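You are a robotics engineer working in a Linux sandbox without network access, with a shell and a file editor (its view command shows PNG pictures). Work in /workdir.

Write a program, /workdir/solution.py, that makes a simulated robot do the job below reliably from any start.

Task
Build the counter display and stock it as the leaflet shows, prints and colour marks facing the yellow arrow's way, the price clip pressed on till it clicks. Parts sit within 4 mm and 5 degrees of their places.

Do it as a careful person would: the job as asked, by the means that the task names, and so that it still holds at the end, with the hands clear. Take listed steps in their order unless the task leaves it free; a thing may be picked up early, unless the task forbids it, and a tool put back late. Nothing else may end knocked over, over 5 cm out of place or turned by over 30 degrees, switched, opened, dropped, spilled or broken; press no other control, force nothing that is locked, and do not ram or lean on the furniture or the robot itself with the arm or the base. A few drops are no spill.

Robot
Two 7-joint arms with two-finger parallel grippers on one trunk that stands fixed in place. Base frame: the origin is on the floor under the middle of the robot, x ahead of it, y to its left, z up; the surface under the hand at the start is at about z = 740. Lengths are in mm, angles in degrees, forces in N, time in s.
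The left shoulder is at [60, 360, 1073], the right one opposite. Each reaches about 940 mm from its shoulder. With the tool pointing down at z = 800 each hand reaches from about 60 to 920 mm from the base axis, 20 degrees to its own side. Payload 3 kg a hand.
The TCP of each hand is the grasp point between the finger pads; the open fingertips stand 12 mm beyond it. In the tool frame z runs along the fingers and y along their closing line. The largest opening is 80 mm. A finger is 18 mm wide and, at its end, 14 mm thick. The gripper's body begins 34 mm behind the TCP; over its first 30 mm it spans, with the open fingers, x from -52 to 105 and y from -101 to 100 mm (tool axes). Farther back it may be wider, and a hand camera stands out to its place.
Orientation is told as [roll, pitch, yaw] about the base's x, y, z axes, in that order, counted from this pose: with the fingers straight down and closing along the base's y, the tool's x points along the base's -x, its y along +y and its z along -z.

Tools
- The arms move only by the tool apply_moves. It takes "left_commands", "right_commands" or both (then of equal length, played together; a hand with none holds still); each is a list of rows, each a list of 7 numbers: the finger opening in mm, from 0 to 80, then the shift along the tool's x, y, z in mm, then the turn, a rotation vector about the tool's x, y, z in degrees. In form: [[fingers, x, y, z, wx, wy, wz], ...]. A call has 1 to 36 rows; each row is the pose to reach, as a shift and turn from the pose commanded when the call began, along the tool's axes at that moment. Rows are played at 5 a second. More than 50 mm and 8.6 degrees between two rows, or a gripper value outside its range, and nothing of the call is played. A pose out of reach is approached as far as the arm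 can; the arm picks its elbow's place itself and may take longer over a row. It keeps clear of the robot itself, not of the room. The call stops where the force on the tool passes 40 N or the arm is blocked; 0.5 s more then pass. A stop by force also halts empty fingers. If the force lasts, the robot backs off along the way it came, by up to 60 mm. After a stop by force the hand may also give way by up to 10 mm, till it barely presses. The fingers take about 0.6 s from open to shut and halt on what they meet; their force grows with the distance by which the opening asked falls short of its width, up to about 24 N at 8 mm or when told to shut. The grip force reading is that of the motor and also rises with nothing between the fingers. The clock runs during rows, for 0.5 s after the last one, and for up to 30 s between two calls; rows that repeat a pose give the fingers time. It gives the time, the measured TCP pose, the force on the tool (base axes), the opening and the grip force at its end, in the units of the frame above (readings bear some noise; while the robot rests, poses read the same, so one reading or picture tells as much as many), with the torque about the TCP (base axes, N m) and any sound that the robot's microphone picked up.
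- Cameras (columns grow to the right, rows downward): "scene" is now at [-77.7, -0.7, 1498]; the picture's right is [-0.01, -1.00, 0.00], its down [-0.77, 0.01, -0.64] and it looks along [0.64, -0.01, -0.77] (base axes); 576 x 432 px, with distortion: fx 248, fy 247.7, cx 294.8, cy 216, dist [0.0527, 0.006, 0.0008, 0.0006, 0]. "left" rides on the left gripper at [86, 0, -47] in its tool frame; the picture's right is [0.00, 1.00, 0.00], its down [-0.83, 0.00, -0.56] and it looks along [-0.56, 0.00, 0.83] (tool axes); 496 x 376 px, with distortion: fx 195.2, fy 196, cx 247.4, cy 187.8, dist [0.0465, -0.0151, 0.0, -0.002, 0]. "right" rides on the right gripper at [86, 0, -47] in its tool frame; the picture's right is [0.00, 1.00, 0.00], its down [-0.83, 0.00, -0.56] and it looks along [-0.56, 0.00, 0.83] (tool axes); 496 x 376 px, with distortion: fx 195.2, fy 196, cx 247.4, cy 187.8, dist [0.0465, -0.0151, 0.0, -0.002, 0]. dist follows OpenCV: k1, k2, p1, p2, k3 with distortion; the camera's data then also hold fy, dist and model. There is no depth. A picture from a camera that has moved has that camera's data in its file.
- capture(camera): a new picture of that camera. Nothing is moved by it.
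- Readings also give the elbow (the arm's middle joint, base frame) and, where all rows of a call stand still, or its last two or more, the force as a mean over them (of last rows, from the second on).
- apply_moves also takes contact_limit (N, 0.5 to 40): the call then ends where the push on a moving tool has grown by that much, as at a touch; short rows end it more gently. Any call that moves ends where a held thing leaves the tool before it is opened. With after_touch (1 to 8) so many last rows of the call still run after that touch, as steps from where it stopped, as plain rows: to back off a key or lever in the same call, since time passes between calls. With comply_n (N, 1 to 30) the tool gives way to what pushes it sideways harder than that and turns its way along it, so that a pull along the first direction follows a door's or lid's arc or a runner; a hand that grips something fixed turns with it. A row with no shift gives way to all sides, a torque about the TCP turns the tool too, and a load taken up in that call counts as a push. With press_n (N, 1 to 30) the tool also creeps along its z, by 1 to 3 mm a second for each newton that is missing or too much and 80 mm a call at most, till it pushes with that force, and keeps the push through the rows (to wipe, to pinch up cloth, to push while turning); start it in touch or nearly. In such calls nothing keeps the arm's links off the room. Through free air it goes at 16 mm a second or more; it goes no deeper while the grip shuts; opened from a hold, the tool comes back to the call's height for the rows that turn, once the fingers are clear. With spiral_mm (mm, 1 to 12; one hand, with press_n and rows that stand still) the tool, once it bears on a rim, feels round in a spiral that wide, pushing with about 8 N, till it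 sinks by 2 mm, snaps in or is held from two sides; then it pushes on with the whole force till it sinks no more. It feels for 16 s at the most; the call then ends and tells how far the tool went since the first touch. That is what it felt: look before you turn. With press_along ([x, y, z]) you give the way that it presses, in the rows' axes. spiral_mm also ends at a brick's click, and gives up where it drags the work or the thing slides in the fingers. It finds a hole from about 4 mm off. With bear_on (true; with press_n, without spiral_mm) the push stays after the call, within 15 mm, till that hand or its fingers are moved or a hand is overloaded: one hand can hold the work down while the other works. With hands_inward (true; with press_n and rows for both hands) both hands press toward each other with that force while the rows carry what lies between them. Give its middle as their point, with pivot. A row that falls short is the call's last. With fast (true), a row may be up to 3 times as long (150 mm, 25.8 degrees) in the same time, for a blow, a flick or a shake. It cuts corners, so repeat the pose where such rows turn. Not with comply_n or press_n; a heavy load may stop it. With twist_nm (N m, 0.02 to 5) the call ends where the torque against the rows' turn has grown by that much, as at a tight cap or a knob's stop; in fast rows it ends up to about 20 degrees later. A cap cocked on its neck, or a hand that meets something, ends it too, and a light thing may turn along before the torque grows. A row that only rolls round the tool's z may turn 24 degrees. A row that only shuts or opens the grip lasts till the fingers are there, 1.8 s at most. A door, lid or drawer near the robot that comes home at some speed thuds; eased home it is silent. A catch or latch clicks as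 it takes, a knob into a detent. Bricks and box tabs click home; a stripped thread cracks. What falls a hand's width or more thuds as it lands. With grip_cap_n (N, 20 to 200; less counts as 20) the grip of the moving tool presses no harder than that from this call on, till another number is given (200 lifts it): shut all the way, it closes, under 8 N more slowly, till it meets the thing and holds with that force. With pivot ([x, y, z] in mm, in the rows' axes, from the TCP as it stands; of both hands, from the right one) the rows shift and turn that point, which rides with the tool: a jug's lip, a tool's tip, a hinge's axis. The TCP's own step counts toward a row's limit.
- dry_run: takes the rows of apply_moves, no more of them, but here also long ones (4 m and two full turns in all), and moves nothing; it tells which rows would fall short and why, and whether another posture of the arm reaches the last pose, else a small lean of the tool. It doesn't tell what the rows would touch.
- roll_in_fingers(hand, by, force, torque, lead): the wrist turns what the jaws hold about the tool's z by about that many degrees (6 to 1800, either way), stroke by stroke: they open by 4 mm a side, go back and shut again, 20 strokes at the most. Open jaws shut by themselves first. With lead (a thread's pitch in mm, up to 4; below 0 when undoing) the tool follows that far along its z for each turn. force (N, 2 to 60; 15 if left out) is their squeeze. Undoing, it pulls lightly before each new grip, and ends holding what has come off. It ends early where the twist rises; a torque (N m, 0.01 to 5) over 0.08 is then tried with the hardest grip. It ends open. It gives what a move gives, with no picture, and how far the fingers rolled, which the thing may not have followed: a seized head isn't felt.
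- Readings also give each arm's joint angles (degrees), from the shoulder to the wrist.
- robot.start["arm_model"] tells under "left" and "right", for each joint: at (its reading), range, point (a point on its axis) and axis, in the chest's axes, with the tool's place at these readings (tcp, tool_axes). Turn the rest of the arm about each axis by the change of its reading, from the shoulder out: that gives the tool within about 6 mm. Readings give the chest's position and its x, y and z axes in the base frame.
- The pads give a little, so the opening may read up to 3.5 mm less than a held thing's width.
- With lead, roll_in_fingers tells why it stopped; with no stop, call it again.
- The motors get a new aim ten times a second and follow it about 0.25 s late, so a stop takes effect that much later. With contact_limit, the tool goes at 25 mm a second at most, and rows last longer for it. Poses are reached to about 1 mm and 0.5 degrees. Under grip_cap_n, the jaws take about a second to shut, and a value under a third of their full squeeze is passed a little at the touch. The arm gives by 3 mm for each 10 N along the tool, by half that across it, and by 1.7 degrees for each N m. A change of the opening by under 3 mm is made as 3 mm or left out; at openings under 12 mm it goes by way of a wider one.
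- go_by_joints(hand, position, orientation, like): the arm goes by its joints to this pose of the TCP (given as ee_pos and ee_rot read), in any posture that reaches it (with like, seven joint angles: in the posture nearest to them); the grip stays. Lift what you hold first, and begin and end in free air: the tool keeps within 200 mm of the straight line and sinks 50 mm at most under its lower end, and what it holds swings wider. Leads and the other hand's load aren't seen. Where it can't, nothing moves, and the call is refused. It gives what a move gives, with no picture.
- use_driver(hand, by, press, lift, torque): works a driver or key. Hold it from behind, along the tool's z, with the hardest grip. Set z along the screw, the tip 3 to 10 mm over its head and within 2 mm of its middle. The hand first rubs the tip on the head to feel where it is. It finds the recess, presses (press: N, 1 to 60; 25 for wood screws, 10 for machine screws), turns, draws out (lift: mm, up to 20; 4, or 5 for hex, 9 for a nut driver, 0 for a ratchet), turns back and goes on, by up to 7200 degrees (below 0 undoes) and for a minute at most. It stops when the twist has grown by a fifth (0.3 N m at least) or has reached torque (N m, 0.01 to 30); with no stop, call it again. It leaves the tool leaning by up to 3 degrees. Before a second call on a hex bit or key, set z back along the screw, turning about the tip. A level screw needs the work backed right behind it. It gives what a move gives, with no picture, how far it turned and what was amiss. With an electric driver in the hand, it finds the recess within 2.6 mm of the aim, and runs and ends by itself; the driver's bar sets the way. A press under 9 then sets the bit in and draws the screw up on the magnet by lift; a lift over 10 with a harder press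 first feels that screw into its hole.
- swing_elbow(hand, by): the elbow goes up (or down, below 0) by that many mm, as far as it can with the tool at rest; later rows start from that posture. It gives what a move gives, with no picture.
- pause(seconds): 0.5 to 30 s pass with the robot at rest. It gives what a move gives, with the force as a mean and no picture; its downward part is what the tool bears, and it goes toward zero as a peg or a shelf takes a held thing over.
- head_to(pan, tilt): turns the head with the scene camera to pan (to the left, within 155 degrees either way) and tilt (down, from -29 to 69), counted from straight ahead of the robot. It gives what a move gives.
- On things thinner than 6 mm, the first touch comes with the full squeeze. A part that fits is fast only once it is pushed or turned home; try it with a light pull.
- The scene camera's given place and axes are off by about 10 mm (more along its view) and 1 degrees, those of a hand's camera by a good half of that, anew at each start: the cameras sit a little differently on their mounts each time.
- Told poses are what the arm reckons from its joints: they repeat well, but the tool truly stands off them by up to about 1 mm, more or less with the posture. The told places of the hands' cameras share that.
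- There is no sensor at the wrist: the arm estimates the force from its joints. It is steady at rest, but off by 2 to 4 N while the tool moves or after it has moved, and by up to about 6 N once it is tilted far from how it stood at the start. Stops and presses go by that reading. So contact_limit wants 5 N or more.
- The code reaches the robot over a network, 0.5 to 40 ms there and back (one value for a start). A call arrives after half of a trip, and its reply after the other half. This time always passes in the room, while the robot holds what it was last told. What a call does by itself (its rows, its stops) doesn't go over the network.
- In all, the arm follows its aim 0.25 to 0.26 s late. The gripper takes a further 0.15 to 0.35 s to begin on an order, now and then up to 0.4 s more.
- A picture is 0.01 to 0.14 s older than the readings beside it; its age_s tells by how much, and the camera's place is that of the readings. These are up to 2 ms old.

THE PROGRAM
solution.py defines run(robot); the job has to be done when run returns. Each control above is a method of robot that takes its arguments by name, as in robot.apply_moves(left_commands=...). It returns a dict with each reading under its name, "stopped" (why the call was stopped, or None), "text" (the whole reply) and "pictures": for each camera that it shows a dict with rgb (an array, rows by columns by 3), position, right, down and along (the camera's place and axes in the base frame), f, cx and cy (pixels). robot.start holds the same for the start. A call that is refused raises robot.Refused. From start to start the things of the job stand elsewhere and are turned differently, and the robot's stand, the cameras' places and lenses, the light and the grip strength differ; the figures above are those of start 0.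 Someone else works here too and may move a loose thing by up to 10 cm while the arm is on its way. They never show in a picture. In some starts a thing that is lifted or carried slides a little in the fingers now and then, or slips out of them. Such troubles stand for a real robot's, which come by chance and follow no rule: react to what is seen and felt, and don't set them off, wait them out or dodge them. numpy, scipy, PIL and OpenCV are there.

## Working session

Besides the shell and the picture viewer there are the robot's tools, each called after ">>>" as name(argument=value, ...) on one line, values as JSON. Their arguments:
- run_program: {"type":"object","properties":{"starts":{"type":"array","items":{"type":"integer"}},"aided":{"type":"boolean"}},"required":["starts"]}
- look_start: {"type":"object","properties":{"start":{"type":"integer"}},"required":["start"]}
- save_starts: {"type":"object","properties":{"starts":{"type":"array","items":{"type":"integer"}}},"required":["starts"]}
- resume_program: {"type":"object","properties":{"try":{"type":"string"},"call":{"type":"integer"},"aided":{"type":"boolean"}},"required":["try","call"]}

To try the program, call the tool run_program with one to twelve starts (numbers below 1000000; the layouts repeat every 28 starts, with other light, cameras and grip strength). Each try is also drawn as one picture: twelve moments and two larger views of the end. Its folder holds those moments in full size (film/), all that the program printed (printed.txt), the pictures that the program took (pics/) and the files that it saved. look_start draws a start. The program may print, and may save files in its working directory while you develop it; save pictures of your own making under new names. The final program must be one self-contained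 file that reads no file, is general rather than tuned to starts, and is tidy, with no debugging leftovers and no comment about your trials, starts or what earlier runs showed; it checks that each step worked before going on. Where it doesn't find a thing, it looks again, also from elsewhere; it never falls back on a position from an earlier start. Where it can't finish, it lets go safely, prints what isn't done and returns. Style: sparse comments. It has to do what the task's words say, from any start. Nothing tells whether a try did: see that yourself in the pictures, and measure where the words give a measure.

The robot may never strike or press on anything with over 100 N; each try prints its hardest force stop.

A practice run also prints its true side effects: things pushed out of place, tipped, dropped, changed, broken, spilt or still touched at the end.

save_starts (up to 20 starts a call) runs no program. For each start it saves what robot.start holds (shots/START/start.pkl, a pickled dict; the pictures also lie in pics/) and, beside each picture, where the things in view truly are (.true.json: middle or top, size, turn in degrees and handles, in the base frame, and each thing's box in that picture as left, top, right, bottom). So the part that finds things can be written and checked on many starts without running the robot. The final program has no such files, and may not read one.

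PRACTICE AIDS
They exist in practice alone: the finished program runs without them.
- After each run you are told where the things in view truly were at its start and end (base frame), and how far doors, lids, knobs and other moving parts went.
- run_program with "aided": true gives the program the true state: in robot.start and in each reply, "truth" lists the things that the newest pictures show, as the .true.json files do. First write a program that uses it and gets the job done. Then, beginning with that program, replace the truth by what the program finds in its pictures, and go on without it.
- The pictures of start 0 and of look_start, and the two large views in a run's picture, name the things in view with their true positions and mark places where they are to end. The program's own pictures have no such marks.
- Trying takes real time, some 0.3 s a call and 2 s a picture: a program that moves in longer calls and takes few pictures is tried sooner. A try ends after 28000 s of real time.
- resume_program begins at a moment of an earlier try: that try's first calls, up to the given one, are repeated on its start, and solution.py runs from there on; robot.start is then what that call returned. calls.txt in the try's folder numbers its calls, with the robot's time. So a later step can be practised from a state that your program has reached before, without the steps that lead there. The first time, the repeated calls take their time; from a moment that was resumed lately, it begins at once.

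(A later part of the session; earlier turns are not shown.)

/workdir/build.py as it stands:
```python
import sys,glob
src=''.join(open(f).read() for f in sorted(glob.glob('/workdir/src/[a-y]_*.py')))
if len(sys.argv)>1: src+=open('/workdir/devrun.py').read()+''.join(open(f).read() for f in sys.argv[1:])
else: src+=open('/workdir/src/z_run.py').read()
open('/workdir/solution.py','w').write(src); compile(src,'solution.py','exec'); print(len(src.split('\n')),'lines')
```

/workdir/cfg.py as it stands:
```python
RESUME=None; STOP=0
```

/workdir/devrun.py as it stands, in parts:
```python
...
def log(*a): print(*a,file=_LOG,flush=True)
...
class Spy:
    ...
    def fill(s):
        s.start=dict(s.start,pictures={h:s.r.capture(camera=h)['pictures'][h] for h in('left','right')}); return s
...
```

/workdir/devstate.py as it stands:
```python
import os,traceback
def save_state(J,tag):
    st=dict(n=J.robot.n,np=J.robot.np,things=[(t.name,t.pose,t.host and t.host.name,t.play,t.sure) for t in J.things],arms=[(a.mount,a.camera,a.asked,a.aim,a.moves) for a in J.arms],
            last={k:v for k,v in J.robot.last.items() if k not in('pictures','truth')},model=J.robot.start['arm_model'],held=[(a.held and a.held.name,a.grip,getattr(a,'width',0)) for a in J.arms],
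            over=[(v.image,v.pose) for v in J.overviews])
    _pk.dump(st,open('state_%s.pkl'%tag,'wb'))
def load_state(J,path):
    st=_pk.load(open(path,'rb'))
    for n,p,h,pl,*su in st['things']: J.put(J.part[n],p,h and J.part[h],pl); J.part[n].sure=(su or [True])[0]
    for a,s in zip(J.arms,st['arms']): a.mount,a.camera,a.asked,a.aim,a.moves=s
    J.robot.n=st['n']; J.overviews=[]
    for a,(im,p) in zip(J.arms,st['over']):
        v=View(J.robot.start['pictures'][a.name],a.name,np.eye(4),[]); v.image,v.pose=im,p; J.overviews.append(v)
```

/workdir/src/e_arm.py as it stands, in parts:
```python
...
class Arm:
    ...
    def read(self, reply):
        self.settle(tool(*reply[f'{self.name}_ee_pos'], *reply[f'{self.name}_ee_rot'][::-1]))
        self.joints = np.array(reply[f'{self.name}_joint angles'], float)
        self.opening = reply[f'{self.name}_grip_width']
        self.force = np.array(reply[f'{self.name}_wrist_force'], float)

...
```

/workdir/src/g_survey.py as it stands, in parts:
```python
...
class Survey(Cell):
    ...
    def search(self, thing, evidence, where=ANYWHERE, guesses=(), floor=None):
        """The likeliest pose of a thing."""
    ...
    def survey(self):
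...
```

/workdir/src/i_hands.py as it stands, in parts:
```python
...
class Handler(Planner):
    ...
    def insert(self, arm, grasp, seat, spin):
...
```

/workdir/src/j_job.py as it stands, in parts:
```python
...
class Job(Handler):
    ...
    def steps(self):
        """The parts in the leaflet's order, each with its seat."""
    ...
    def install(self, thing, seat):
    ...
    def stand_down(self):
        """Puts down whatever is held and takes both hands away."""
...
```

```bash
cd /workdir && cat src/h_plan.py
```

```text
# ---------------------------------------------------------------- choosing how to hold things

Grasp = collections.namedtuple('Grasp', 'pose width opening cost touch', defaults=(False,))
Plan = collections.namedtuple('Plan', 'cost arm grasp pick place')
LEANS = (0, 15, -15, 30, -30, 45, -45)


def from_above(places, yaws, width, opening, leans=LEANS, cost=0.0):
    return [Grasp(tool(x, y, z, yaw, lean), width, opening, cost + extra + (lean / 32) ** 2)
            for x, y, z, extra in places for yaw in yaws for lean in leans]


@functools.cache
def grasps_of(name):
    """Ways to hold a part, in its own frame."""
    if name.endswith('wing'):
        return from_above([(0, 63.5, 187, 0), (0, 63.5, 195, 1)], (90, -90), 4, 15)
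    if name in ('header', 'brace'):
        top = 100 if name == 'header' else 56
        return from_above([(x, 0, top - z, (x / 50) ** 2 + 2 / z) for x in (0, -20, 20, -40, 40, -60, 55) for z in (8, 2)],
                          (0, 180), 4, 22)
    if name == 'topper':
        return from_above([(0, -3.9, 19, 0)], (0, 180), 3, 22)
    if name == 'clip':
        return from_above([(x, 0, -2, abs(x) / 6) for x in (0, -12, 12, -24, 24)], (0, 180), 10.6, 26)
    if name.endswith('tier'):
        across = from_above([(x, 0, 23.5, (x / 35) ** 2) for x in (0, -20, 20, -40, 40)], (0, 180), 46, 52, LEANS[:5])
        web = from_above([(x, 0, 24, 0) for x in (-33, 33)], (90, -90), 28, 38, (0, 8, -8), 20)
        return across + (web if name.startswith('cream') else [])
    width, depth, height = SIZES[name.split(' ', 1)[1]]
    sides = [(90, width), (-90, width), (0, depth), (180, depth)] if 'serum' not in name else [(0, 17.8)]
    most = 7.5 if 'serum' in name else 11
    ways = [(lean, deep, 0) for lean in (0, 9, -9, 18, -18, 30, -30) for deep in (most, 4.5)]
    ways += [(lean, most, back) for lean in (40, -40, 50, -50) for back in (0, 6)]
    return [Grasp(tool(0, 0, height - deep, yaw, lean) @ frame(0, 0, -back), size, size + 14,
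                  (lean / 32) ** 2 + back / 6 + (most - deep) / 4) for yaw, size in sides for lean, deep, back in ways]


def lying_grasps(face_up):
    """Ways to hold the price clip by its width: by its whole face, or by the lip on its back."""
    side, width = (frame(0, 2.3, -11.5, roll=90), 23) if face_up else (frame(0, -1.2, -7.25, roll=-90), 14.5)
    return [Grasp(side @ tool(x, 0, tip_depth(lean), yaw, lean), width, width + 8, (lean / 25) ** 2 + (46 - abs(x)) / 15,
                  not face_up) for x in (-46, 46, -36, 36) for yaw in (0, 180) for lean in LEANS[:5]]


def pressing_grasps(face_up):
    """Ways to set both fingertips on the lying price clip."""
    top = frame(0, -5.3, -7.25, roll=90) if face_up else frame(0, 5.3, -7.25, roll=-90)
    return [Grasp(top @ tool(x, 0, 0, yaw, lean) @ frame(9 * np.sign(lean), 0, -12), 24, 24, (lean / 25) ** 2 + abs(x) / 30)
            for x in (0, -15, 15, -30, 30) for yaw in (90, -90) for lean in (0, 5, -5, 12, -12, 22, -22)]


def tip_depth(lean):
    return 12 * np.cos(np.radians(lean)) + 9 * abs(np.sin(np.radians(lean)))


def spins_of(thing):
    return [frame(yaw=yaw) for yaw in range(0, 360, 30)] if thing.round else [frame()]


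class Planner(Survey):
    """Chooses hands and grasps that are free and in reach at both ends of a move."""

    def access(self, arm, pose, opening, obstacles, level=True):
        """The cost of coming straight down to a hand pose; infinite if that can't be done."""
        if pose[2, 2] > -0.55 or (level and abs(pose[2, 1]) > 0.2):
            return np.inf
        gap = self.clearance(arm, [pose], obstacles, opening)
        if gap < 1.2:
            return np.inf
        strain = max(arm.posture(pose)[1], arm.posture(raised(pose, 55))[1])
        if strain > 4 or self.clearance(arm, [pose, raised(pose, 55)], obstacles, opening, enough=1.2) < 1.2:
            return np.inf
        return strain + 3 / gap + max(0, -pose[1, 3] * arm.side - 50) / 150

    def options(self, thing, pose, pairs, without=()):
        """For each (arm, grasp) that can hold the thing in this pose: the cost, and the pose with its best spin."""
        obstacles = self.obstacles(thing, *without)
        out = {}
        for number, (arm, grasp) in pairs.items():
            cost, best = min(((self.access(arm, pose @ spin @ grasp.pose, grasp.opening, obstacles), pose @ spin)
                              for spin in spins_of(thing)), key=lambda option: option[0])
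            if cost < np.inf:
                out[number] = cost, best
        return out

    def pairs(self, thing, grasps=None):
        own = Thing('', thing.shape, frame())
        grasps = [g for g in grasps or grasps_of(thing.name)
                  if gap_between(blocks_of([Thing('', palm_shape(), g.pose)]), blocks_of([own])) > 2]
        return dict(enumerate(itertools.product(self.arms, grasps)))

    def plans(self, thing, goal, grasps=None, start=None):
        """Ways to take a thing straight to a goal, the best first."""
        pairs = self.pairs(thing, grasps)
        picks = self.options(thing, thing.pose if start is None else start, pairs)
        places = self.options(thing, goal, {n: pairs[n] for n in picks})
        return sorted((Plan(picks[n][0] + places[n][0] + pairs[n][1].cost, *pairs[n], picks[n][1], places[n][1])
                       for n in places), key=lambda plan: plan.cost)

    def feasible(self, thing, plan, hover=30):
        """Whether there is a free way for the whole of a plan, and the arm can follow it from where it is."""
        arm, grasp = plan.arm, plan.grasp
        pick, place = plan.pick @ grasp.pose, plan.place @ grasp.pose
        there = next(self.routes(arm, arm.aim, raised(pick, 50), self.obstacles(), grasp.opening), None)
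        onward = self.routes(arm, raised(pick, 10), raised(place, hover), self.obstacles(thing), grasp.width,
                             (thing, inv(grasp.pose)))
        return there and any(self.in_reach(arm, [*there, pick, *way, place]) for way in itertools.islice(onward, 2))

    def choose(self, thing, plans, hover=30):
        """The first plan that works out; a twisted arm is straightened for it."""
        for plan in plans[:8]:
            self.park(self.other(plan.arm))
            if self.twisted(plan.arm):
                self.park(plan.arm)
            if self.feasible(thing, plan, hover):
                log('  plan',thing.name,plan.arm.name,'%.1f'%plan.cost,pstr(plan.grasp.pose@DOWN),'of',len(plans))
                return plan
        return None

    def bare(self, place, radius=55):
        """Whether the first pictures showed nothing but table top around a place."""
        points = np.c_[np.vstack([circle(*place, radius, 12), circle(*place, radius / 2, 6)]), np.full(18, TABLE)]
        for view in self.overviews:
            pixels = view.project(points)
            fits = agreement(logarithm(view.sample(pixels[None])[0]), logarithm(PALETTE[MATERIAL['table']]))
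            if view.inside(pixels).all() and np.percentile(fits, 15) > 0.45:
                return True
        return False

    def free_spots(self, thing):
        """Places on the table with room for a hand around them, the nearest first."""
        obstacles = blocks_of([t for t in self.things if t is not thing])
        room = Shape([box(-1, 1, -1, 1, 0, 130, 'hand')])
        places = [np.array(p, float) for p in itertools.product(range(330, 760, 40), range(-640, 640, 40))]
        places.sort(key=lambda p: np.linalg.norm(p - thing.middle[:2]) + 0.7 * np.linalg.norm(p - self.base.middle[:2]))
        need = max(thing.shape.radius + 25, 70)
        for place in places:
            if gap_between(blocks_of([Thing('', room, frame(*place, TABLE))]), obstacles, 200) > need and self.bare(place):
                yield frame(*place, TABLE)

    def by_way_of(self, thing, goal, stops):
        """Plans that set a thing down upright at one of the stops, from where another grasp can take it to its goal."""
        pairs = self.pairs(thing)
        picks, places = self.options(thing, thing.pose, pairs), self.options(thing, goal, pairs)
        plans = []
        for count, stop in enumerate(stops):
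            if not picks or (len(plans) > 6 and count > 16) or count > 120:
                break
            best = sorted(picks, key=lambda n: picks[n][0] + pairs[n][1].cost)[:10]
            firsts = self.options(thing, stop, {n: pairs[n] for n in best})
            best = sorted(places, key=lambda n: places[n][0] + pairs[n][1].cost)[:14]
            seconds = self.options(thing, stop, {n: pairs[n] for n in best}) if firsts else {}
            onward = min((seconds[n][0] + places[n][0] + pairs[n][1].cost for n in seconds), default=None)
            if seconds:
                plans += [Plan(picks[n][0] + firsts[n][0] + pairs[n][1].cost + onward, *pairs[n], picks[n][1], firsts[n][1])
                          for n in firsts]
        return sorted(plans, key=lambda plan: plan.cost)

    def meeting(self, giver, first, taker, second):
        """The best pose in the air, with its cost, for two hands to hold a thing at once by these grasps."""
        way = [second.pose @ frame(0, 0, -back) for back in (0, 20, 40)]
        givers = blocks_of([giver.hand(first.pose, first.opening), giver.hand(first.pose @ frame(0, 0, -25), first.opening)])
        gap = gap_between(givers, blocks_of([taker.hand(pose, second.opening) for pose in way]))
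        if gap < 5:
            return np.inf, None
        down, across = first.pose[:3, 2] + second.pose[:3, 2], (second.pose[:3, 2] - first.pose[:3, 2]) * giver.side
        level = np.eye(4)
        level[:3, :3] = Rotation.align_vectors([-UP, [0, 1, 0]], [down, across])[0].as_matrix()
        options = [(np.inf, None)]
        for x, yaw, pitch in itertools.product((480, 580), (0, 20, -20), (0, -20)):
            pose = frame(x, 0, 1010, yaw, pitch) @ level
            strain = giver.posture(pose @ first.pose)[1] + taker.posture(pose @ second.pose)[1]
            options.append((strain + 15 / gap + abs(yaw) / 100, pose))
        return min(options, key=lambda option: option[0])

    def relays(self, thing, goal, start=None):
        """Pairs of plans that take a lying thing up with one hand and to its goal with the other."""
        start = thing.pose if start is None else start
        firsts, seconds = self.pairs(thing, lying_grasps(start[2, 1] < 0)), self.pairs(thing)
        picks = self.options(thing, start, firsts)
        places = self.options(thing, goal, seconds) if picks else {}
        pairs = sorted((picks[m][0] + firsts[m][1].cost + places[n][0] + seconds[n][1].cost, m, n)
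                       for m in picks for n in places if firsts[m][0] is not seconds[n][0])
        found = []
        for cost, m, n in pairs:
            if len(found) > 7 and cost + 2 > found[4][0].cost:
                break
            extra, pose = self.meeting(*firsts[m], *seconds[n])
            if extra < 6:
                found.append((Plan(cost + extra, *firsts[m], start, pose), Plan(cost + extra, *seconds[n], pose, goal)))
                found.sort(key=lambda relay: relay[0].cost)
        return found

    def drags(self, thing, goal):
        """Plans that draw the lying clip over the top it lies on, to where it can be taken up."""
        face_up, obstacles = thing.pose[2, 1] < 0, self.obstacles(thing)
        pairs, takes = self.pairs(thing, pressing_grasps(face_up)), self.pairs(thing, lying_grasps(face_up))
        starts = self.options(thing, thing.pose, pairs)
        starts = {n: starts[n][0] + pairs[n][1].cost for n in starts}
        pairs = {n: pairs[n] for n in sorted(starts, key=starts.get)[:16]}

        def gap(shift):
            return gap_between(blocks_of([thing.at(shifted(thing.pose, shift + 4 * UP))]), obstacles)

        ends = []
        for far, side, turn in itertools.product(range(30, 200, 20), (0, 180), (0, 6, -6, 14, -14, 30, -30, 60, -60, 90)):
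            way = frame(yaw=heading(thing.pose[:, 0]) + side + turn)
            under = thing.middle + apply(way, [(0, 0, 0), (far + 25, 0, 0), (far, 15, 0), (far, -15, 0)])
            if (min((end[0] for end in ends), default=np.inf) < 1 + far / 30 or np.ptp(self.floor(under[:, :2]))
                    or min(gap(d * way[:3, 0]) for d in range(far, 0, -8)) < min(2, gap(0) - 0.5)):
                continue
            picks = self.options(thing, shifted(thing.pose, (0.9 * far - 5) * way[:3, 0]), takes)
            if picks:
                cost = min(picks[n][0] + takes[n][1].cost for n in picks) + far / 100 + abs(turn) / 60
                ends.append((cost, shifted(thing.pose, far * way[:3, 0])))
        plans = []
        for cost, end in sorted(ends, key=lambda option: option[0]):
            if len(plans) < 8 and self.relays(thing, goal, end):
                plans += [Plan(starts[n] + last + 2 * cost, *pairs[n], thing.pose, end)
                          for n, (last, _) in self.options(thing, end, pairs).items() if self.clearance(
                              pairs[n][0], [pose @ pairs[n][1].pose for pose in (thing.pose, end)], obstacles, 24) > 2]
        return sorted(plans, key=lambda plan: plan.cost)
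```

```bash
cd /workdir && cat src/i_hands.py src/j_job.py
```

```text
# ---------------------------------------------------------------- picking up and putting in

Seat = collections.namedtuple('Seat', 'goal depth hosts play hook', defaults=(0,))
HOVER = 20.0
SQUASH = 0.96
RETRIES = ((0, 0), (0, 0), (0, -1.1), (0, 1.1), (1.1, 0), (-1.1, 0), (0, 0), (1.3, -1.3), (-1.3, 1.3))


class Handler(Planner):
    """Picks things up and sets them down, looking before and after."""

    home = None

    def nearby(self, thing, views):
        """What shares a holder with a thing and stands close to it, as far as these views show it."""
        return [t for t in self.things if t is not thing and thing.host and thing.host in (t, t.host)
                and np.linalg.norm(t.middle - thing.middle) < t.shape.radius + thing.shape.radius + 30
                and any(view.inside(view.project(t.corners)).mean() > 0.3 for view in views)]

    def recheck(self, thing, views):
        """Brings a thing's pose up to date; it has to be about where it was."""
        before = thing.pose
        evidence = [Evidence(view, [t for t in self.things if t is not thing]) for view in views]
        things = [thing, *self.nearby(thing, views)]
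        support, _ = fit(views, things, self.freedoms(things), self.things, (6, 3))[thing]
        log('  recheck',thing.name,'%.2f'%support,untwist(inv(before)@thing.pose))
        if not thing.host:
            stay, found = self.rate(thing, thing.pose, evidence, False), self.search(thing, evidence, (thing.middle, 130))
            if found.merit > 1.3 * stay.merit + 50 and np.linalg.norm(thing.at(found.pose).middle - thing.middle) > 4:
                thing.pose, support = found.pose, 0
        if support < 0.25 or apart(before, thing.pose)[0] > 9:
            raise Moved(thing, 'is not where it was')

    def lower(self, arm, pose, slow, limit):
        """Goes down to a pose, gently within some spans of height above it. Gives the height left."""
        heights, height = [], arm.aim[2, 3] - pose[2, 3]
        while height > 0:
            gentle = any(low < height < high + 3 for low, high in slow)
            height = max(0, height - (1.2 if gentle else 4.5))
            heights.append(height)
        self.move(arm, *(raised(pose, h) for h in heights), rest=0, bearing=True, contact_limit=limit)
        return arm.pose[2, 3] - pose[2, 3]

    def approach(self, thing, arm, grasp, pick):
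        """Brings the open fingers just over a thing, by a last look at it. Gives the pose of the grasp."""
        spin = inv(thing.pose) @ pick
        self.make_room(arm, [pick @ grasp.pose, raised(pick @ grasp.pose, 50)])
        self.fingers(arm, grasp.opening)
        self.travel(arm, raised(pick @ grasp.pose, 50), rest=2)
        self.recheck(thing, [self.picture(arm)])
        thing.pose = thing.pose @ spin
        pose = thing.pose @ grasp.pose
        self.move(arm, raised(pose, 27), rest=0)
        return pose

    def grip(self, thing, arm, grasp, pick):
        pose = self.approach(thing, arm, grasp, pick)
        if grasp.touch:
            left = self.lower(arm, raised(pose, -3.5), [(0, 14)], 5) - 3.5
            self.move(arm, at_height(pose, max(arm.pose[2, 3] + 1, pose[2, 3] - 1)), bearing=True)
        else:
            left = self.lower(arm, pose, [(10, 24)], 8)
        if left > 2.5:
            self.move(arm, raised(pose, 50))
            raise Moved(thing, 'could not be reached by the fingers')
        if not self.close_on(thing, arm, grasp):
            self.move(arm, raised(arm.aim, 50))
            raise Moved(thing, 'was not between the fingers')
        self.home = thing.pose

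    def close_on(self, thing, arm, grasp):
        """Shuts the fingers, and opens them again if they don't meet the width expected."""
        self.fingers(arm, 0)
        if abs(arm.opening - grasp.width + 0.5) > min(4.5, 1 + grasp.width / 4):
            self.fingers(arm, grasp.opening)
            return False
        # The jaws centre and square what they hold, and squash what is hollow.
        slip = untwist(inv(arm.pose) @ thing.pose @ grasp.pose) * [1, 0, 1, 0, 1, 0]
        arm.held, arm.grip, arm.width = thing, twist(slip) @ inv(grasp.pose), arm.opening
        if thing.hollow and abs(grasp.pose[:3, 1] @ (thing.shape.high - thing.shape.low)) < grasp.width + 1:
            thing.shape = joined((thing.usual, np.diag([*(1 - (1 - SQUASH) * abs(grasp.pose[:3, 1])), 1])))
        thing.host = None
        arm.settle(arm.pose)
        return True

    def lift(self, arm):
        self.move(arm, raised(arm.aim, 14), step=4, rest=0, contact_limit=20)

    def let_go(self, arm, opening):
        arm.release()
        self.fingers(arm, opening)
        self.move(arm, raised(arm.aim, 22), step=12, rest=0, contact_limit=12)
        self.move(arm, raised(arm.aim, 28), rest=2)

    def watch(self, arm, final):
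        """Brings the other hand's camera to where it sees the foot of the held thing from the side, if it can."""
        thing = arm.held
        low, high = thing.shape.low, thing.shape.high
        points = grid_of(thing.pose, *np.c_[low, (low + high) / 2, high][:2], [low[2] - 10, low[2] + 15])
        keep_off = [arm.hand(final, 80), arm.hand(raised(final, 70), 80), thing.at(final @ arm.grip)]
        try:
            self.aim_at(self.other(arm), points, 180 + 0.25 * thing.shape.radius, azimuth=heading(arm.pose[:, 1]),
                        dip=36, either=True, extra=self.body(arm), keep_off=keep_off)
            return [self.other(arm)]
        except Trouble:
            log('  no watcher')
            return []

    def fit_held(self, arm, views):
        """Fits the held thing from several guesses of how it has slid."""
        thing = arm.held
        others = [t for t in self.things if t is not thing]
        near = [(0, 0, 0), (3, 0, 0), (-3, 0, 0), (0, 3, 0), (0, -3, 0), (0, 0, 4), (0, 0, -4)]
        finds = []
        for slides in (near, itertools.product((0, 6, -6), (0, 5, 10), (0, 8, -8, 18, -18))):
            for x, z, turn in slides:
                trial = thing.at(arm.pose @ twist([x, 0, z, 0, turn, 0]) @ arm.grip)
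                free = Free([trial], [2, 0.4, 2, 0.6, 2.5, 0.6], arm.pose)
                support, count = fit(views, [trial], [free], others, (10, 4, 2.5), 100)[trial]
                finds.append((support, count, np.hypot(*apart(thing.pose, trial.pose)), trial.pose))
            usual = np.median([find[1] for find in finds]) + 1
            support, _, _, pose = max(finds, key=lambda f: f[0] * min(1, 0.5 + 0.5 * f[1] / usual) - 0.005 * f[2])
            if support > 0.45:
                break
        if support > 0.25:
            thing.pose = pose

    def sight(self, arm, hosts, views):
        """Finds how a thing lies in the fingers and how its hosts stand. Gives how far it has slid."""
        thing, before = arm.held, arm.held.pose
        wobbles = [Free([view], [1, 1, 1, 0.15, 0.15, 0.15]) for view in views if view.camera != arm.name]
        if hosts:
            fit(views, hosts, [*self.freedoms(hosts), *wobbles], self.things, (9, 4))
        self.fit_held(arm, views)
        held = Free([thing], [1.5, 0.4, 1.5, 0.6, 1.5, 0.6], arm.pose)
        supports = fit(views, [thing, *hosts], [held, *self.freedoms(hosts), *wobbles], self.things, (3, 2.5), 0)
        arm.grip = inv(arm.pose) @ thing.pose
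        log('  sight',thing.name,untwist(inv(arm.pose)@thing.pose@inv(before)@arm.pose),' '.join('%s %.2f/%d'%(t.name[:7],*r) for t,r in supports.items()))
        if hosts and max(supports[host][0] for host in hosts) < 0.2:
            raise Moved(self.base, 'is not where it was')
        return np.linalg.norm(thing.corners - thing.at(before).corners, axis=1).max()

    def press_home(self, arm):
        """Pushes harder and harder till there is a click."""
        for _ in range(9):
            if self.clicked() or arm.force[2] > 28:
                break
            self.move(arm, raised(arm.aim, -2), bearing=True)
        return self.clicked()

    def clicked(self):
        return any('snap' in sound or 'click' in sound for sound in self.sounds)

    def descend(self, arm, seat, hand, x, y):
        """Lowers a held thing into its seat. One with a hook first lays its long leg against what it hangs on."""
        if seat.hook:
            self.move(arm, hand(seat.depth + 9, x, y - 2.5), rest=0)
            if self.lower(arm, hand(seat.hook, x, y - 2.5), [(0, 9)], 8) > 2.5:
                return False
            y += 0.5
            self.move(arm, hand(seat.hook, x, y), step=1, bearing=True)
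        else:
            self.move(arm, hand(seat.depth + 9, x, y), rest=0)
        self.sounds.clear()
        left = self.lower(arm, hand(-2, x, y), [(seat.depth - 3, seat.depth + 3), (0, 3)], 8) - 2
        log('  lowered',arm.held.name,'left %.1f'%left)
        return left < 5 and self.press_home(arm) if arm.held is self.clip else left < 2.8

    def sits(self, thing, seat, slack=1.0):
        """Whether a thing is in its seat, as far as it is known."""
        off = abs(untwist(inv(seat.goal()) @ thing.pose))
        if thing.round:
            off[3:] = np.degrees(np.arccos(min(1, thing.pose[2, 2]))), 0, 0
        log('  sits',thing.name,off)
        return np.linalg.norm(off[:3]) < 3.8 * slack and off[3:].max() < (7 if thing in self.wings else 4.5) * slack

    def insert(self, arm, grasp, seat, spin):
        thing = arm.held
        hosts = [t for t in seat.hosts if t in self.things]

        def hand(lift, x=0, y=0):
            return raised(seat.goal() @ frame(x, y) @ spin, lift) @ inv(arm.grip)

        self.make_room(arm, [hand(0), hand(seat.depth + HOVER)])
        self.travel(arm, hand(seat.depth + HOVER), rest=2)
        watchers = self.watch(arm, hand(0)) + [arm]
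        for x, y in RETRIES:
            for _ in range(3):
                if self.sight(arm, hosts, [self.picture(a) for a in watchers]) < 3:
                    break
                self.move(arm, hand(seat.depth + HOVER), step=20, rest=2)
            if self.descend(arm, seat, hand, x, y):
                self.move(arm, raised(arm.pose, 0.3), rest=1, bearing=True)
                self.fit_held(arm, [self.picture(arm)])
                if thing is self.clip or self.sits(thing, seat, 1.4):
                    self.put(thing, at_height(thing.pose, seat.goal()[2, 3]), self.base, seat.play)
                    self.let_go(arm, grasp.opening)
                    return
            self.move(arm, raised(arm.aim, 4), step=2, rest=0, bearing=True)
            self.move(arm, at_height(arm.aim, hand(seat.depth + HOVER)[2, 3]), step=12, rest=2)
        raise Trouble(f'the {thing.name} does not go in')

    def set_down(self, arm, opening, place):
        thing = arm.held
        self.make_room(arm, [place @ inv(arm.grip)])
        self.travel(arm, raised(place, 25) @ inv(arm.grip), rest=2)
        self.sight(arm, [], [self.picture(arm)])
        self.move(arm, raised(place, 12) @ inv(arm.grip), rest=0)
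        left = self.lower(arm, raised(place, -4) @ inv(arm.grip), [(0, 7)], 6) - 4
        log('  set down',thing.name,'left %.1f'%left)
        self.put(thing, place)
        self.let_go(arm, opening)

    def hand_over(self, giver, opening, taker, grasp, meeting):
        """One hand holds a thing in the air, and the other takes it by another grasp."""
        thing = giver.held
        self.travel(giver, meeting @ inv(giver.grip), rest=2)
        self.fingers(taker, grasp.opening)
        for _ in range(3):
            self.travel(taker, thing.pose @ grasp.pose @ frame(0, 0, -40), rest=2)
            view = self.picture(taker)
            self.sight(giver, [], [view, self.picture(giver)])
            view.pose, seen = view.told @ taker.mount, thing.at(thing.pose)
            r=fit([view], [seen], [Free([seen], [1.2, 1.2, 1.2, 0.3, 0.3, 0.3])], radii=(5, 2.5))
            log('  taker sees',untwist(inv(thing.pose)@seen.pose),r[seen])
            pose = seen.pose @ grasp.pose
            self.move(taker, pose @ frame(0, 0, -25), rest=0)
            if not self.move(taker, pose, step=4, contact_limit=6):
                thing.pose = seen.pose
                if self.close_on(thing, taker, grasp):
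                    giver.release()
                    self.fingers(giver, opening)
                    self.move(giver, giver.aim @ frame(0, 0, -50), step=12, rest=0)
                    return
            self.move(taker, pose @ frame(0, 0, -40), step=12)
        raise Trouble(f'the {thing.name} does not pass from hand to hand')


# ---------------------------------------------------------------- the job

MOST_GOES = 9


class Job(Handler):
    def spanning(self, y, entry, rest):
        """The pose of a part that joins the wings: it meets them at one height and comes to rest at another."""
        left, right = sorted((apply(wing.pose, [0, y, entry]) for wing in self.wings),
                             key=lambda point: point @ self.base.pose[:3, 0])
        return frame(*(left + right)[:2] / 2, TABLE + FLOOR + rest, heading(right - left))

    def steps(self):
        """The parts in the leaflet's order, each with its seat."""
        base, wings, card = self.base, self.wings, (1, 0.7, 1, 1.5, 0.4, 0.3)
        yield self.clip, Seat(lambda: base.pose @ frame(0, -108.6, 39), 21, [base], (2, 0.4, 1, 1, 1, 0.3), 15.5)
        for wing, side in zip(wings, (-1, 1)):
            yield wing, Seat(lambda s=side: base.pose @ frame(s * SIDE, 11.9, FLOOR), 32, [base],
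                             (0.6, 0.8, 0.7, 0.3, 1.5, 0.3))
        yield self.brace, Seat(lambda: self.spanning(82.5, 89, 40), 49, [base, *wings], card)
        for kind, (y, z) in STEPS.items():
            yield self.part[f'{kind} tier'], Seat(lambda y=y, z=z: self.spanning(y, z + 26, z), 26, [base, *wings],
                                                  (1.5, 1, 0.7, 0.7, 0.3, 0.4))
        for kind, (colour, x) in itertools.product(('cream', 'serum', 'lip balm'), POCKETS.items()):
            tier = self.part[f'{kind} tier']
            yield self.part[f'{colour} {kind}'], Seat(lambda t=tier, x=x: t.pose @ frame(x, 0, 6), 20, [base, *self.tiers],
                                                      (0.8, 0.8, 1.5, 2, 2, 2))
        yield self.header, Seat(lambda: self.spanning(63.5, 200, 147), 53, [base, *wings], card)
        yield self.part['topper'], Seat(lambda: self.header.pose @ frame(75, 0, 99), 26, [base, self.header],
                                        (1.5, 0.7, 1.5, 2, 2, 1.5), 21.5)

    def ways(self, thing, goal):
        """Ways to take a thing to its goal, each with one plan for every hand that holds it."""
        if thing is self.clip and thing.pose[2, 2] < 0.7:
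            return self.relays(thing, goal)
        return [(plan,) for plan in self.plans(thing, goal) if plan.cost < 15]

    def slide_header(self, thing, goal):
        """The header stands in the hand's way in the rack; it can slide along its slot."""
        header, start = self.header, self.header.pose
        if header not in self.things or header.host is not self.rack:
            return False
        home = self.rack.pose @ RACKED['header']
        options = []
        for x in (-100, 100, -80, 80):
            header.pose = home @ frame(x)
            after = self.ways(thing, goal)
            header.pose = start
            for plan in self.plans(header, home @ frame(x)) if after else []:
                way = [pose @ plan.grasp.pose for pose in (plan.pick, plan.place)]
                if self.clearance(plan.arm, way, self.obstacles(header), plan.grasp.opening) > 2:
                    options.append(plan._replace(cost=plan.cost + after[0][0].cost))
        plan = self.choose(header, sorted(options, key=lambda plan: plan.cost), 10)
        if not plan:
            return False
        arm = plan.arm
        self.make_room(arm, [plan.place @ plan.grasp.pose])
        self.grip(header, arm, plan.grasp, plan.pick)
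        far = apply(inv(self.rack.pose), plan.place[:3, 3])[0] - apply(inv(self.rack.pose), header.pose[:3, 3])[0]
        end = shifted(arm.aim, far * self.rack.pose[:3, 0])
        self.move(arm, raised(arm.aim, 2), raised(end, 2), end, step=12, rest=0, contact_limit=15)
        self.put(header, at_height(header.pose, TABLE + PLATE), self.rack, IN_RACK['header'])
        self.let_go(arm, plan.grasp.opening)
        return True

    def draw_out(self, thing, goal):
        """Draws the lying clip with the fingertips to where there is room to grip it."""
        plan = thing is self.clip and thing.pose[2, 2] < 0.7 and self.choose(thing, self.drags(thing, goal))
        if not plan:
            return False
        arm = plan.arm
        self.make_room(arm, [plan.place @ plan.grasp.pose])
        pose = self.approach(thing, arm, plan.grasp, plan.pick)
        if abs(self.lower(arm, raised(pose, -7), [(0, 12)], 5) - 7) < 3:
            pressed = raised(arm.pose, -1.3)
            self.move(arm, pressed, bearing=True)
            self.move(arm, shifted(pressed, (plan.place - plan.pick)[:3, 3]), step=4, bearing=True, contact_limit=25)
            thing.pose = shifted(thing.pose, (arm.pose - pressed)[:3, 3] * [1, 1, 0])
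        self.move(arm, raised(arm.aim, 50), step=12)
        thing.sure = False
        return True

    def move_aside(self, thing, goal):
        """Sets a thing down where it can be gripped as its goal needs."""
        if thing in self.tiers:
            stops = [self.tray.pose @ frame(0, y, 0, yaw) for y in (66, 90, 120) for yaw in (0, 180)]
        elif thing.name.endswith(tuple(SIZES)):
            stops = (spot @ frame(yaw=yaw) for spot in self.free_spots(thing) for yaw in range(0, 360, 45))
        else:
            return False
        plan = self.choose(thing, self.by_way_of(thing, goal, stops))
        if not plan:
            return False
        self.grip(thing, plan.arm, plan.grasp, plan.pick)
        self.lift(plan.arm)
        self.set_down(plan.arm, plan.grasp.opening, plan.place)
        return True

    def fetch(self, thing, seat):
        """Gets a thing into the hand that can put it in. Gives that hand's grasp and the thing's spin, or None."""
        if thing not in self.things:
            self.look_for(thing)
        elif not thing.host and not thing.sure:
            self.examine(thing)
        goal = seat.goal()
        ways = self.ways(thing, goal)
        first = self.choose(thing, [way[0] for way in ways], seat.depth + HOVER)
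        if not first:
            if not any(remedy(thing, goal) for remedy in (self.move_aside, self.draw_out, self.slide_header)):
                raise Trouble(f'there is no way to take the {thing.name}')
            return None
        last = next(way[-1] for way in ways if way[0] is first)
        self.grip(thing, first.arm, first.grasp, first.pick)
        self.lift(first.arm)
        if last is not first:
            self.hand_over(first.arm, first.grasp.opening, last.arm, last.grasp, first.place)
        return last.arm, last.grasp, inv(goal) @ last.place

    def in_place(self, thing, seat, views):
        """Whether these views show a thing in its seat."""
        things = [thing, *(host for host in seat.hosts if host in self.things)]
        support, count = fit(views, things, self.freedoms(things), self.things, (6, 3))[thing]
        log('  placed',thing.name,'%.2f/%d'%(support,count))
        return (support > 0.2 or count < 15) and self.sits(thing, seat, 1.2)

    def install(self, thing, seat):
        hold = None
        for _ in range(MOST_GOES):
            try:
                hold = hold or self.fetch(thing, seat)
                if hold:
                    arm, grasp, spin = hold
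                    self.insert(arm, grasp, seat, spin)
                    hold = None
                    if self.in_place(thing, seat, [self.picture(arm)]) or thing is self.clip:
                        return
            except Moved as moved:
                log('  MOVED',moved)
                print(f'{moved}; looking for it again')
                hold = hold if hold and hold[0].held else None
                self.look_for(moved.thing)
        raise Trouble(f'the {thing.name} does not get to its place')

    def stand_down(self):
        """Puts down whatever is held and takes both hands away."""
        for arm in self.arms:
            if arm.held:
                try:
                    self.set_down(arm, min(80, arm.width + 14), self.home)
                except (Trouble, Moved) as trouble:
                    print(trouble)
            if arm.held:
                self.lower(arm, at_height(arm.aim, TABLE + 10), [], 6)
                self.let_go(arm, min(80, arm.width + 14))
        for arm in self.arms:
            self.park(arm)
```

```bash
cd /workdir && cat devrun.py dev.py t7.py t13.py ed.py; ls runs
```

```text
# ---- dev wrapper
import pickle as _pk, time as _tm
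np.set_printoptions(precision=1,suppress=True,linewidth=200)
_LOG=open('log.txt','a')
def log(*a): print(*a,file=_LOG,flush=True)
def pstr(P):
    r=Rotation.from_matrix(P[:3,:3]).as_euler('xyz',degrees=True)
    return '(%.1f %.1f %.1f | %.1f %.1f %.1f)'%(*P[:3,3],r[2],r[1],r[0])
class Spy:
    def __init__(s,r): s.r=r; s.start=r.start; s.Refused=r.Refused; s.n=0; s.last=r.start; s.np=0
    def fill(s):
        s.start=dict(s.start,pictures={h:s.r.capture(camera=h)['pictures'][h] for h in('left','right')}); return s
    def __getattr__(s,name):
        f=getattr(s.r,name)
        def g(**kw):
            t=_tm.time(); o=f(**kw); s.n+=1
            if name=='capture':
                p=dict(o['pictures'][kw['camera']]); p['rgb']=np.array(p['rgb']); p['cam']=kw['camera']; p['truth']=o.get('truth')
                p['read']={k:v for k,v in s.last.items() if k not in('pictures','text','truth')}
                _pk.dump(p,open('p%03d.pkl'%s.np,'wb')); log('#%d capture %s -> p%03d'%(s.n,kw['camera'],s.np)); s.np+=1
            elif name=='dry_run': log('#%d dry'%s.n,o['text'][:150].replace('\n',' '))
            else:
                s.last=o; h=kw.get('hand') or ('left' if 'left_commands' in kw else 'right')
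                snd=[l for l in o['text'].split('\n') if l.startswith('heard')]
                log('#%d %s %s t%.0f n%d'%(s.n,name[:5],h[0],o['time'],len(kw.get(h+'_commands',[]))),o[h+'_ee_pos'],o[h+'_ee_rot'][::-1],'w',o[h+'_grip_width'],'F',o[h+'_wrist_force'],{k:v for k,v in kw.items() if 'commands' not in k and k not in('position','orientation','like')} or '',(o['stopped'] or '')[:STOPLEN],*snd)
            return o
        return g
STOPLEN=60
import warnings; warnings.filterwarnings('ignore','Gimbal')
import glob, pickle, time, json
from tools import sv, grid, shots, ld
for f in sorted(glob.glob('/workdir/src/[a-y]_*.py')): exec(compile(open(f).read(),f,'exec'))
np.set_printoptions(precision=2,suppress=True,linewidth=170)
def tpose(r,h): return frame(*r[h+'_ee_pos'],*r[h+'_ee_rot'][::-1])@DOWN
def mkview(p,mount=None,read=None,cam=None):
    r=read or p['read']; cam=cam or p['cam']
    hands=[Thing(h,hand_shape(round(r[h+'_grip_width'])),tpose(r,h)) for h in('left','right')]
    return View(p,cam,np.eye(4) if mount is None else mount,hands)
def overlay(v,things,others=(),k=2,crop=None,flip=True):
    e=Edges(v,things,[o for o in others if o not in things],3,2.0)
    im=cv2.resize(np.clip(v.image,0,255).astype('u1'),None,fx=k,fy=k,interpolation=cv2.INTER_CUBIC)
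    m=(e.strength*np.exp(-.5*(e.place/.8)**2)).max(1,initial=0)
    for p,q in zip(e.pixels,m): cv2.circle(im,tuple(int(round(c)) for c in (p+.5)*k-.5),0 if k<3 else 1,(0,255,0) if q>.3 else (255,0,0),-1)
    if crop is not None: im=im[int(crop[1]*k):int(crop[3]*k),int(crop[0]*k):int(crop[2]*k)]
    return im[::-1,::-1] if flip and v.camera!='scene' else im
def render(v,things):
    px=np.mgrid[0:v.size[1],0:v.size[0]].reshape(2,-1).T[:,::-1].astype(float)
    d,o,m,f=cast(v.pose[:3,3],v.rays(px),things+v.hands)
    return shade(m,f).reshape(v.size[1],v.size[0],3).astype('u1'),m.reshape(v.size[::-1]),f[:,2].reshape(v.size[::-1])
def pstr(P):
    r=Rotation.from_matrix(P[:3,:3]).as_euler('xyz',degrees=True)
    return '(%.1f %.1f %.1f | yaw %.2f p %.2f r %.2f)'%(*P[:3,3],r[2],r[1],r[0])
def fitdims(builder,kw,things,views,others,iters=3,prior=1.5):
    """fit builder's keyword dims given poses"""
    kw=dict(kw); names=list(kw)
    for it in range(iters):
        sh=[builder(i,**kw) for i in range(len(things))]
        for t,s in zip(things,sh): t.shape=s
        sets=[Edges(v,things,[o for o in others if o not in things],4,2.5) for v in views]
        J=[]
        alt=[[builder(i,**dict(kw,**{n:kw[n]+ (.002 if abs(kw[n])<1 and kw[n]!=0 else .05)})) for i in range(len(things))] for n in names]
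        for e in sets:
            j=np.zeros((len(e.owner),len(names)))
            for i,t in enumerate(things):
                r=e.owner==i
                for k in range(len(names)):
                    en=alt[k][i].ends[e.edge[r]]; P=en[:,0]+e.share[r,None]*(en[:,1]-en[:,0])
                    j[r,k]=((e.view.project(apply(t.pose,P))-e.pixels[r])*e.normal[r]).sum(1)/.05*prior
            J.append(j)
        st,m,inf=settle(np.vstack(J),np.vstack([e.strength for e in sets]),np.vstack([e.place for e in sets]),np.zeros(len(names)),np.zeros(len(names)),3)
        for n,s in zip(names,st): kw[n]+=s*prior*(.04 if abs(kw[n])<1 and kw[n]!=0 else 1)
    for i,t in enumerate(things): t.shape=builder(i,**kw)
    print(things[0].name,', '.join('%s=%.2f(%.2f)'%(n,kw[n],s) for n,s in zip(names,np.sqrt(np.diag(np.linalg.inv(inf)))*prior)),'match %.2f'%m.mean())
    return kw
def defaults(f):
    import inspect
    return {k:p.default for k,p in inspect.signature(f).parameters.items() if p.default is not inspect._empty}
LOG=[]
def log(*a): LOG.append(' '.join(map(str,a)))
class Fake:
    class Refused(Exception): pass
    def __init__(s,st): s.start=st
    def dry_run(s,**k): return {'text':''}
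def truth(s): return json.load(open(f'/workdir/shots/{s%28}/pics/000_scene.true.json'))['things']
def off(P,mid,T,name):
    c=[t for t in T if t['name']==name]; m=apply(P,mid)
    if not c: return None
    t=min(c,key=lambda t:np.linalg.norm(m-t['centre'])); return np.r_[m-t['centre'],wrap(heading(P[:,0])-t['yaw'])]
def pics(run): return [pickle.load(open(f,'rb')) for f in sorted(glob.glob(f'/workdir/runs/{run}/p[0-9]*.pkl'))]
def pic(run,i): return pickle.load(open(f'/workdir/runs/{run}/p{i:03d}.pkl','rb'))
def show(run,idx,cols=4,k=.7,name='a'): grid(name,[pic(run,i)['rgb'][::-1,::-1] for i in idx],cols,k,labels=list(idx))

def offline(run,tag,last=None):
    run=glob.glob(f'/workdir/runs/{run}*')[0]
    st=pickle.load(open(f'{run}/state_{tag}.pkl','rb')); s0=ld(0)
    start={**s0,**st.get('last',{}),**(last or {})}
    J=Job(Fake(start))
    for n,p,h,pl,*su in st['things']: J.put(J.part[n],p,h and J.part[h],pl)
    for a,s in zip(J.arms,st['arms']): a.mount,a.camera,a.asked,a.aim,a.moves=s
    for a,(n,g,w) in zip(J.arms,st.get('held',[])): a.held,a.grip,a.width=n and J.part[n],g,w
    J.overviews=[]
    for a,(im,p) in zip(J.arms,st['over']):
        v=View(s0['pictures'][a.name],a.name,np.eye(4),[]); v.image,v.pose=im,p; J.overviews.append(v)
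    return J
# offline feasibility over all layouts, from truth
from dev import *
import sys
def world(s):
    S=Planner(Fake(ld(s))); T=truth(s); by=lambda n:[t for t in T if t['name']==n]
    tp=lambda t,z:frame(*t['centre'][:2],z,t['yaw'])
    S.put(S.base,tp(by('display base')[0],740)); S.put(S.rack,tp(by('header card')[0],749))
    for n,p in RACKED.items(): S.put(S.part[n],S.rack.pose@p,S.rack)
    S.put(S.tray,tp(by('lip balm tier')[0],749)@frame(0,-66)); S.put(S.part['leaflet'],S.tray.pose@frame(70,215 if s!=6 else 280,-9))
    for t in S.tiers: S.put(t,tp(by(t.name)[0],749))
    for n,h in zip(['green cream','yellow cream','green serum','pink cream','green lip balm','yellow serum','pink lip balm','pink serum','yellow lip balm'],HOLES): S.put(S.part[n],S.tray.pose@frame(*h))
    S.put(S.clip,S.rack.pose@ON_FIN,S.rack)
    return S
def desc(P):
    if not P: return '--'
    p=P[0]; return '%s%.0f'%(p.arm.name[0],p.cost)
if __name__=='__main__':
  for s in map(int,sys.argv[1:]) if sys.argv[1:] else range(28):
    S=world(s); B=S.base.pose; out=[]; t0=time.time()
    def do(n,g):
        P=S.plans(S.part[n],g); out.append(desc(P)); S.put(S.part[n],g)
    h=S.part['header']; H=h.pose; res=[]
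    for d in (-60,-80,-100):
        a=desc(S.plans(h,H@frame(d))); h.pose=H@frame(d); res.append(a+'/'+desc(S.plans(S.clip,B@frame(0,-108.6,39)))); h.pose=H
    S.put(S.clip,B@frame(0,-108.6,39))
    W=B@frame(0,11.9,3)
    do('near wing',W@frame(-SIDE)); do('far wing',W@frame(SIDE))
    h.pose=H@frame(100); out.append('h'+desc(S.plans(h,H))); do('brace',W@frame(0,82.5,40)); out.append('|')
    for k,(y,z) in STEPS.items():
        if k=='cream': t=S.part['cream tier']; out.append('w'+desc(S.plans(t,S.tray.pose@frame(0,66,0,0 if s!=10 else 180)))); t.pose=S.tray.pose@frame(0,66)
        do(k+' tier',W@frame(0,y,z))
    for k in ('cream','serum','lip balm'):
        out.append('|')
        for c,x in POCKETS.items(): do(c+' '+k,S.part[k+' tier'].pose@frame(x,0,6))
    out.append('|'); do('header',W@frame(0,63.5,146)); do('topper',h.pose@frame(75,0,99))
    print(s,' '.join(res),'|',' '.join(out),'%.0fs'%(time.time()-t0),flush=True)
from t6 import *
import os
def surveyed(s):
    f=f'/tmp/sv{s}.pkl'; st=ld(s); S=Job(Fake(st))
    if not os.path.exists(f):
        P=pics(f'008_start{s}'); vs=[mkview(p) for p in P]
        S.find_furniture(vs[:2]); S.mount_roughly(S.left,vs[2:5]); S.mount_roughly(S.right,vs[7:10])
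        for v in vs: v.pose=v.told@(S.left if v.camera=='left' else S.right).mount
        S.find_parts(vs); pickle.dump([(t.name,t.pose,t.host and t.host.name,t.play) for t in S.things],open(f,'wb'))
    for n,p,h,pl in pickle.load(open(f,'rb')): S.put(S.part[n],p,h and S.part[h],pl)
    return S
if __name__=='__main__':
  for s in (3,10,17):
    S=surveyed(s); c=S.clip; goal=S.base.pose@frame(0,-108.6,39)
    firsts,seconds=S.pairs(c,lying_grasps(c.pose[2,1]<0)),S.pairs(c)
    picks,places=S.options(c,c.pose,firsts),S.options(c,goal,seconds)
    print(s,len(firsts),len(picks),len(seconds),len(places),pstr(c.pose))
    ob=S.obstacles(c)
    print([round(S.clearance(a,[c.pose@g.pose],ob,g.opening)) for a,g in list(firsts.values())[:40]])
    print([(firsts[m][0].name[0],round(picks[m][0],1)) for m in picks],{seconds[n][0].name for n in places})
def sub(p,*pairs):
    p='/workdir/'+p
    s=open(p).read()
    for a,b in pairs:
        assert a in s,(p,a); s=s.replace(a,b)
    open(p,'w').write(s)
002_start1
004_start0
005_start0
006_start0
007_start0
008_start10
008_start17
008_start3
008_start6
009_start12
010_start12
011_start12
012_start12
013_start12
014_start12
015_start12
016_start12
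017_start12
018_start12
019_start12
020_start12
021_start12
022_start17
022_start3
023_start3
```

```bash
cd /workdir && echo "RESUME=None; STOP=99" > cfg.py && cat > x3.py <<'E'
def run(robot):
    J=Job(Spy(robot).fill() if RESUME else Spy(robot))
    try:
        if RESUME: load_state(J,'/workdir/runs/%s/state_%d.pkl'%RESUME); J.robot.n+=2
        else: J.survey()
        for i,(thing,seat) in enumerate(J.steps()):
            if RESUME and i<RESUME[1]: continue
            if i>STOP: break
            save_state(J,i); log('== step',i,thing.name,'call',J.robot.n)
            J.install(thing,seat)
        else:
            save_state(J,50); log('== step 50 inspect call',J.robot.n)
            if hasattr(J,'inspect'): J.inspect()
            J.stand_down(); log('DONE')
    except Exception as e: log('FAIL',repr(e),' < '.join('%s:%d'%(f.name,f.lineno) for f in traceback.extract_tb(e.__traceback__)[::-1])); save_state(J,99)
E
cat > an.py <<'E'
# anomalies only
import sys,glob,re
for pre in sys.argv[1:]:
  for d in sorted(glob.glob(f'/workdir/runs/{pre}*')):
    try: L=open(d+'/log.txt').read().split('\n')
    except: print(d,'no log'); continue
    print('#####',d.split('/')[-1]); step='survey'; ev=[]; t=0
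    def flush():
        if ev: print(' ',step,'|','; '.join(ev)[:420])
    for l in L:
        m=re.search(r' t(\d+) n',l)
        if m: t=m.group(1)
        if l.startswith('== step'): flush(); ev=[]; step=l[8:].replace('call ','@'); continue
        if l.startswith(('FAIL','DONE')): ev.insert(0,l[:230]+' t'+str(t))
        elif 'MOVED' in l or 'no watcher' in l or 'set down' in l or 'NOTE' in l: ev.append(l.strip())
        elif 'lowered' in l:
            if float(l.split()[-1])>2.5: ev.append('left '+l.split()[-1])
        elif l.startswith('#') and 'dry' not in l[:12]:
            if 'heard' in l and 'snap' not in l: ev.append(l.split()[0]+' '+l[l.index('heard'):][:50])
            elif re.search(r'stopped|short|blocked',l) and not re.search(r"contact_limit': [568]\}",l): ev.append(l.split()[0]+' '+l[l.rindex(']')+1:].strip()[:70])
        elif l.startswith('  sight'):
            v=[float(x) for x in l[l.index('[')+1:l.index(']')].split()]; s=float(l[l.index(']'):].split('/')[0].split()[-1])
            if max(map(abs,v[:3]))>3 or max(map(abs,v[3:]))>3.5 or s<.35: ev.append('slid %s %.2f'%(' '.join('%.0f'%x for x in v),s))
        elif l.startswith('  recheck'):
            v=[float(x) for x in l[l.index('[')+1:l.index(']')].split()]; s=float(l[:l.index('[')].split()[-1])
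            if max(map(abs,v[:3]))>3 or s<.35: ev.append('rechk %s %.2f'%(' '.join('%.0f'%x for x in v),s))
        elif l.startswith('  sits'):
            v=[float(x) for x in l[l.index('[')+1:l.index(']')].split()]
            if max(v[:3])>2.5 or max(v[3:])>3.5: ev.append('sits %s'%(' '.join('%.0f'%x for x in v)))
    flush()
E
python build.py cfg.py devstate.py x3.py
```

```text
2209 lines
```

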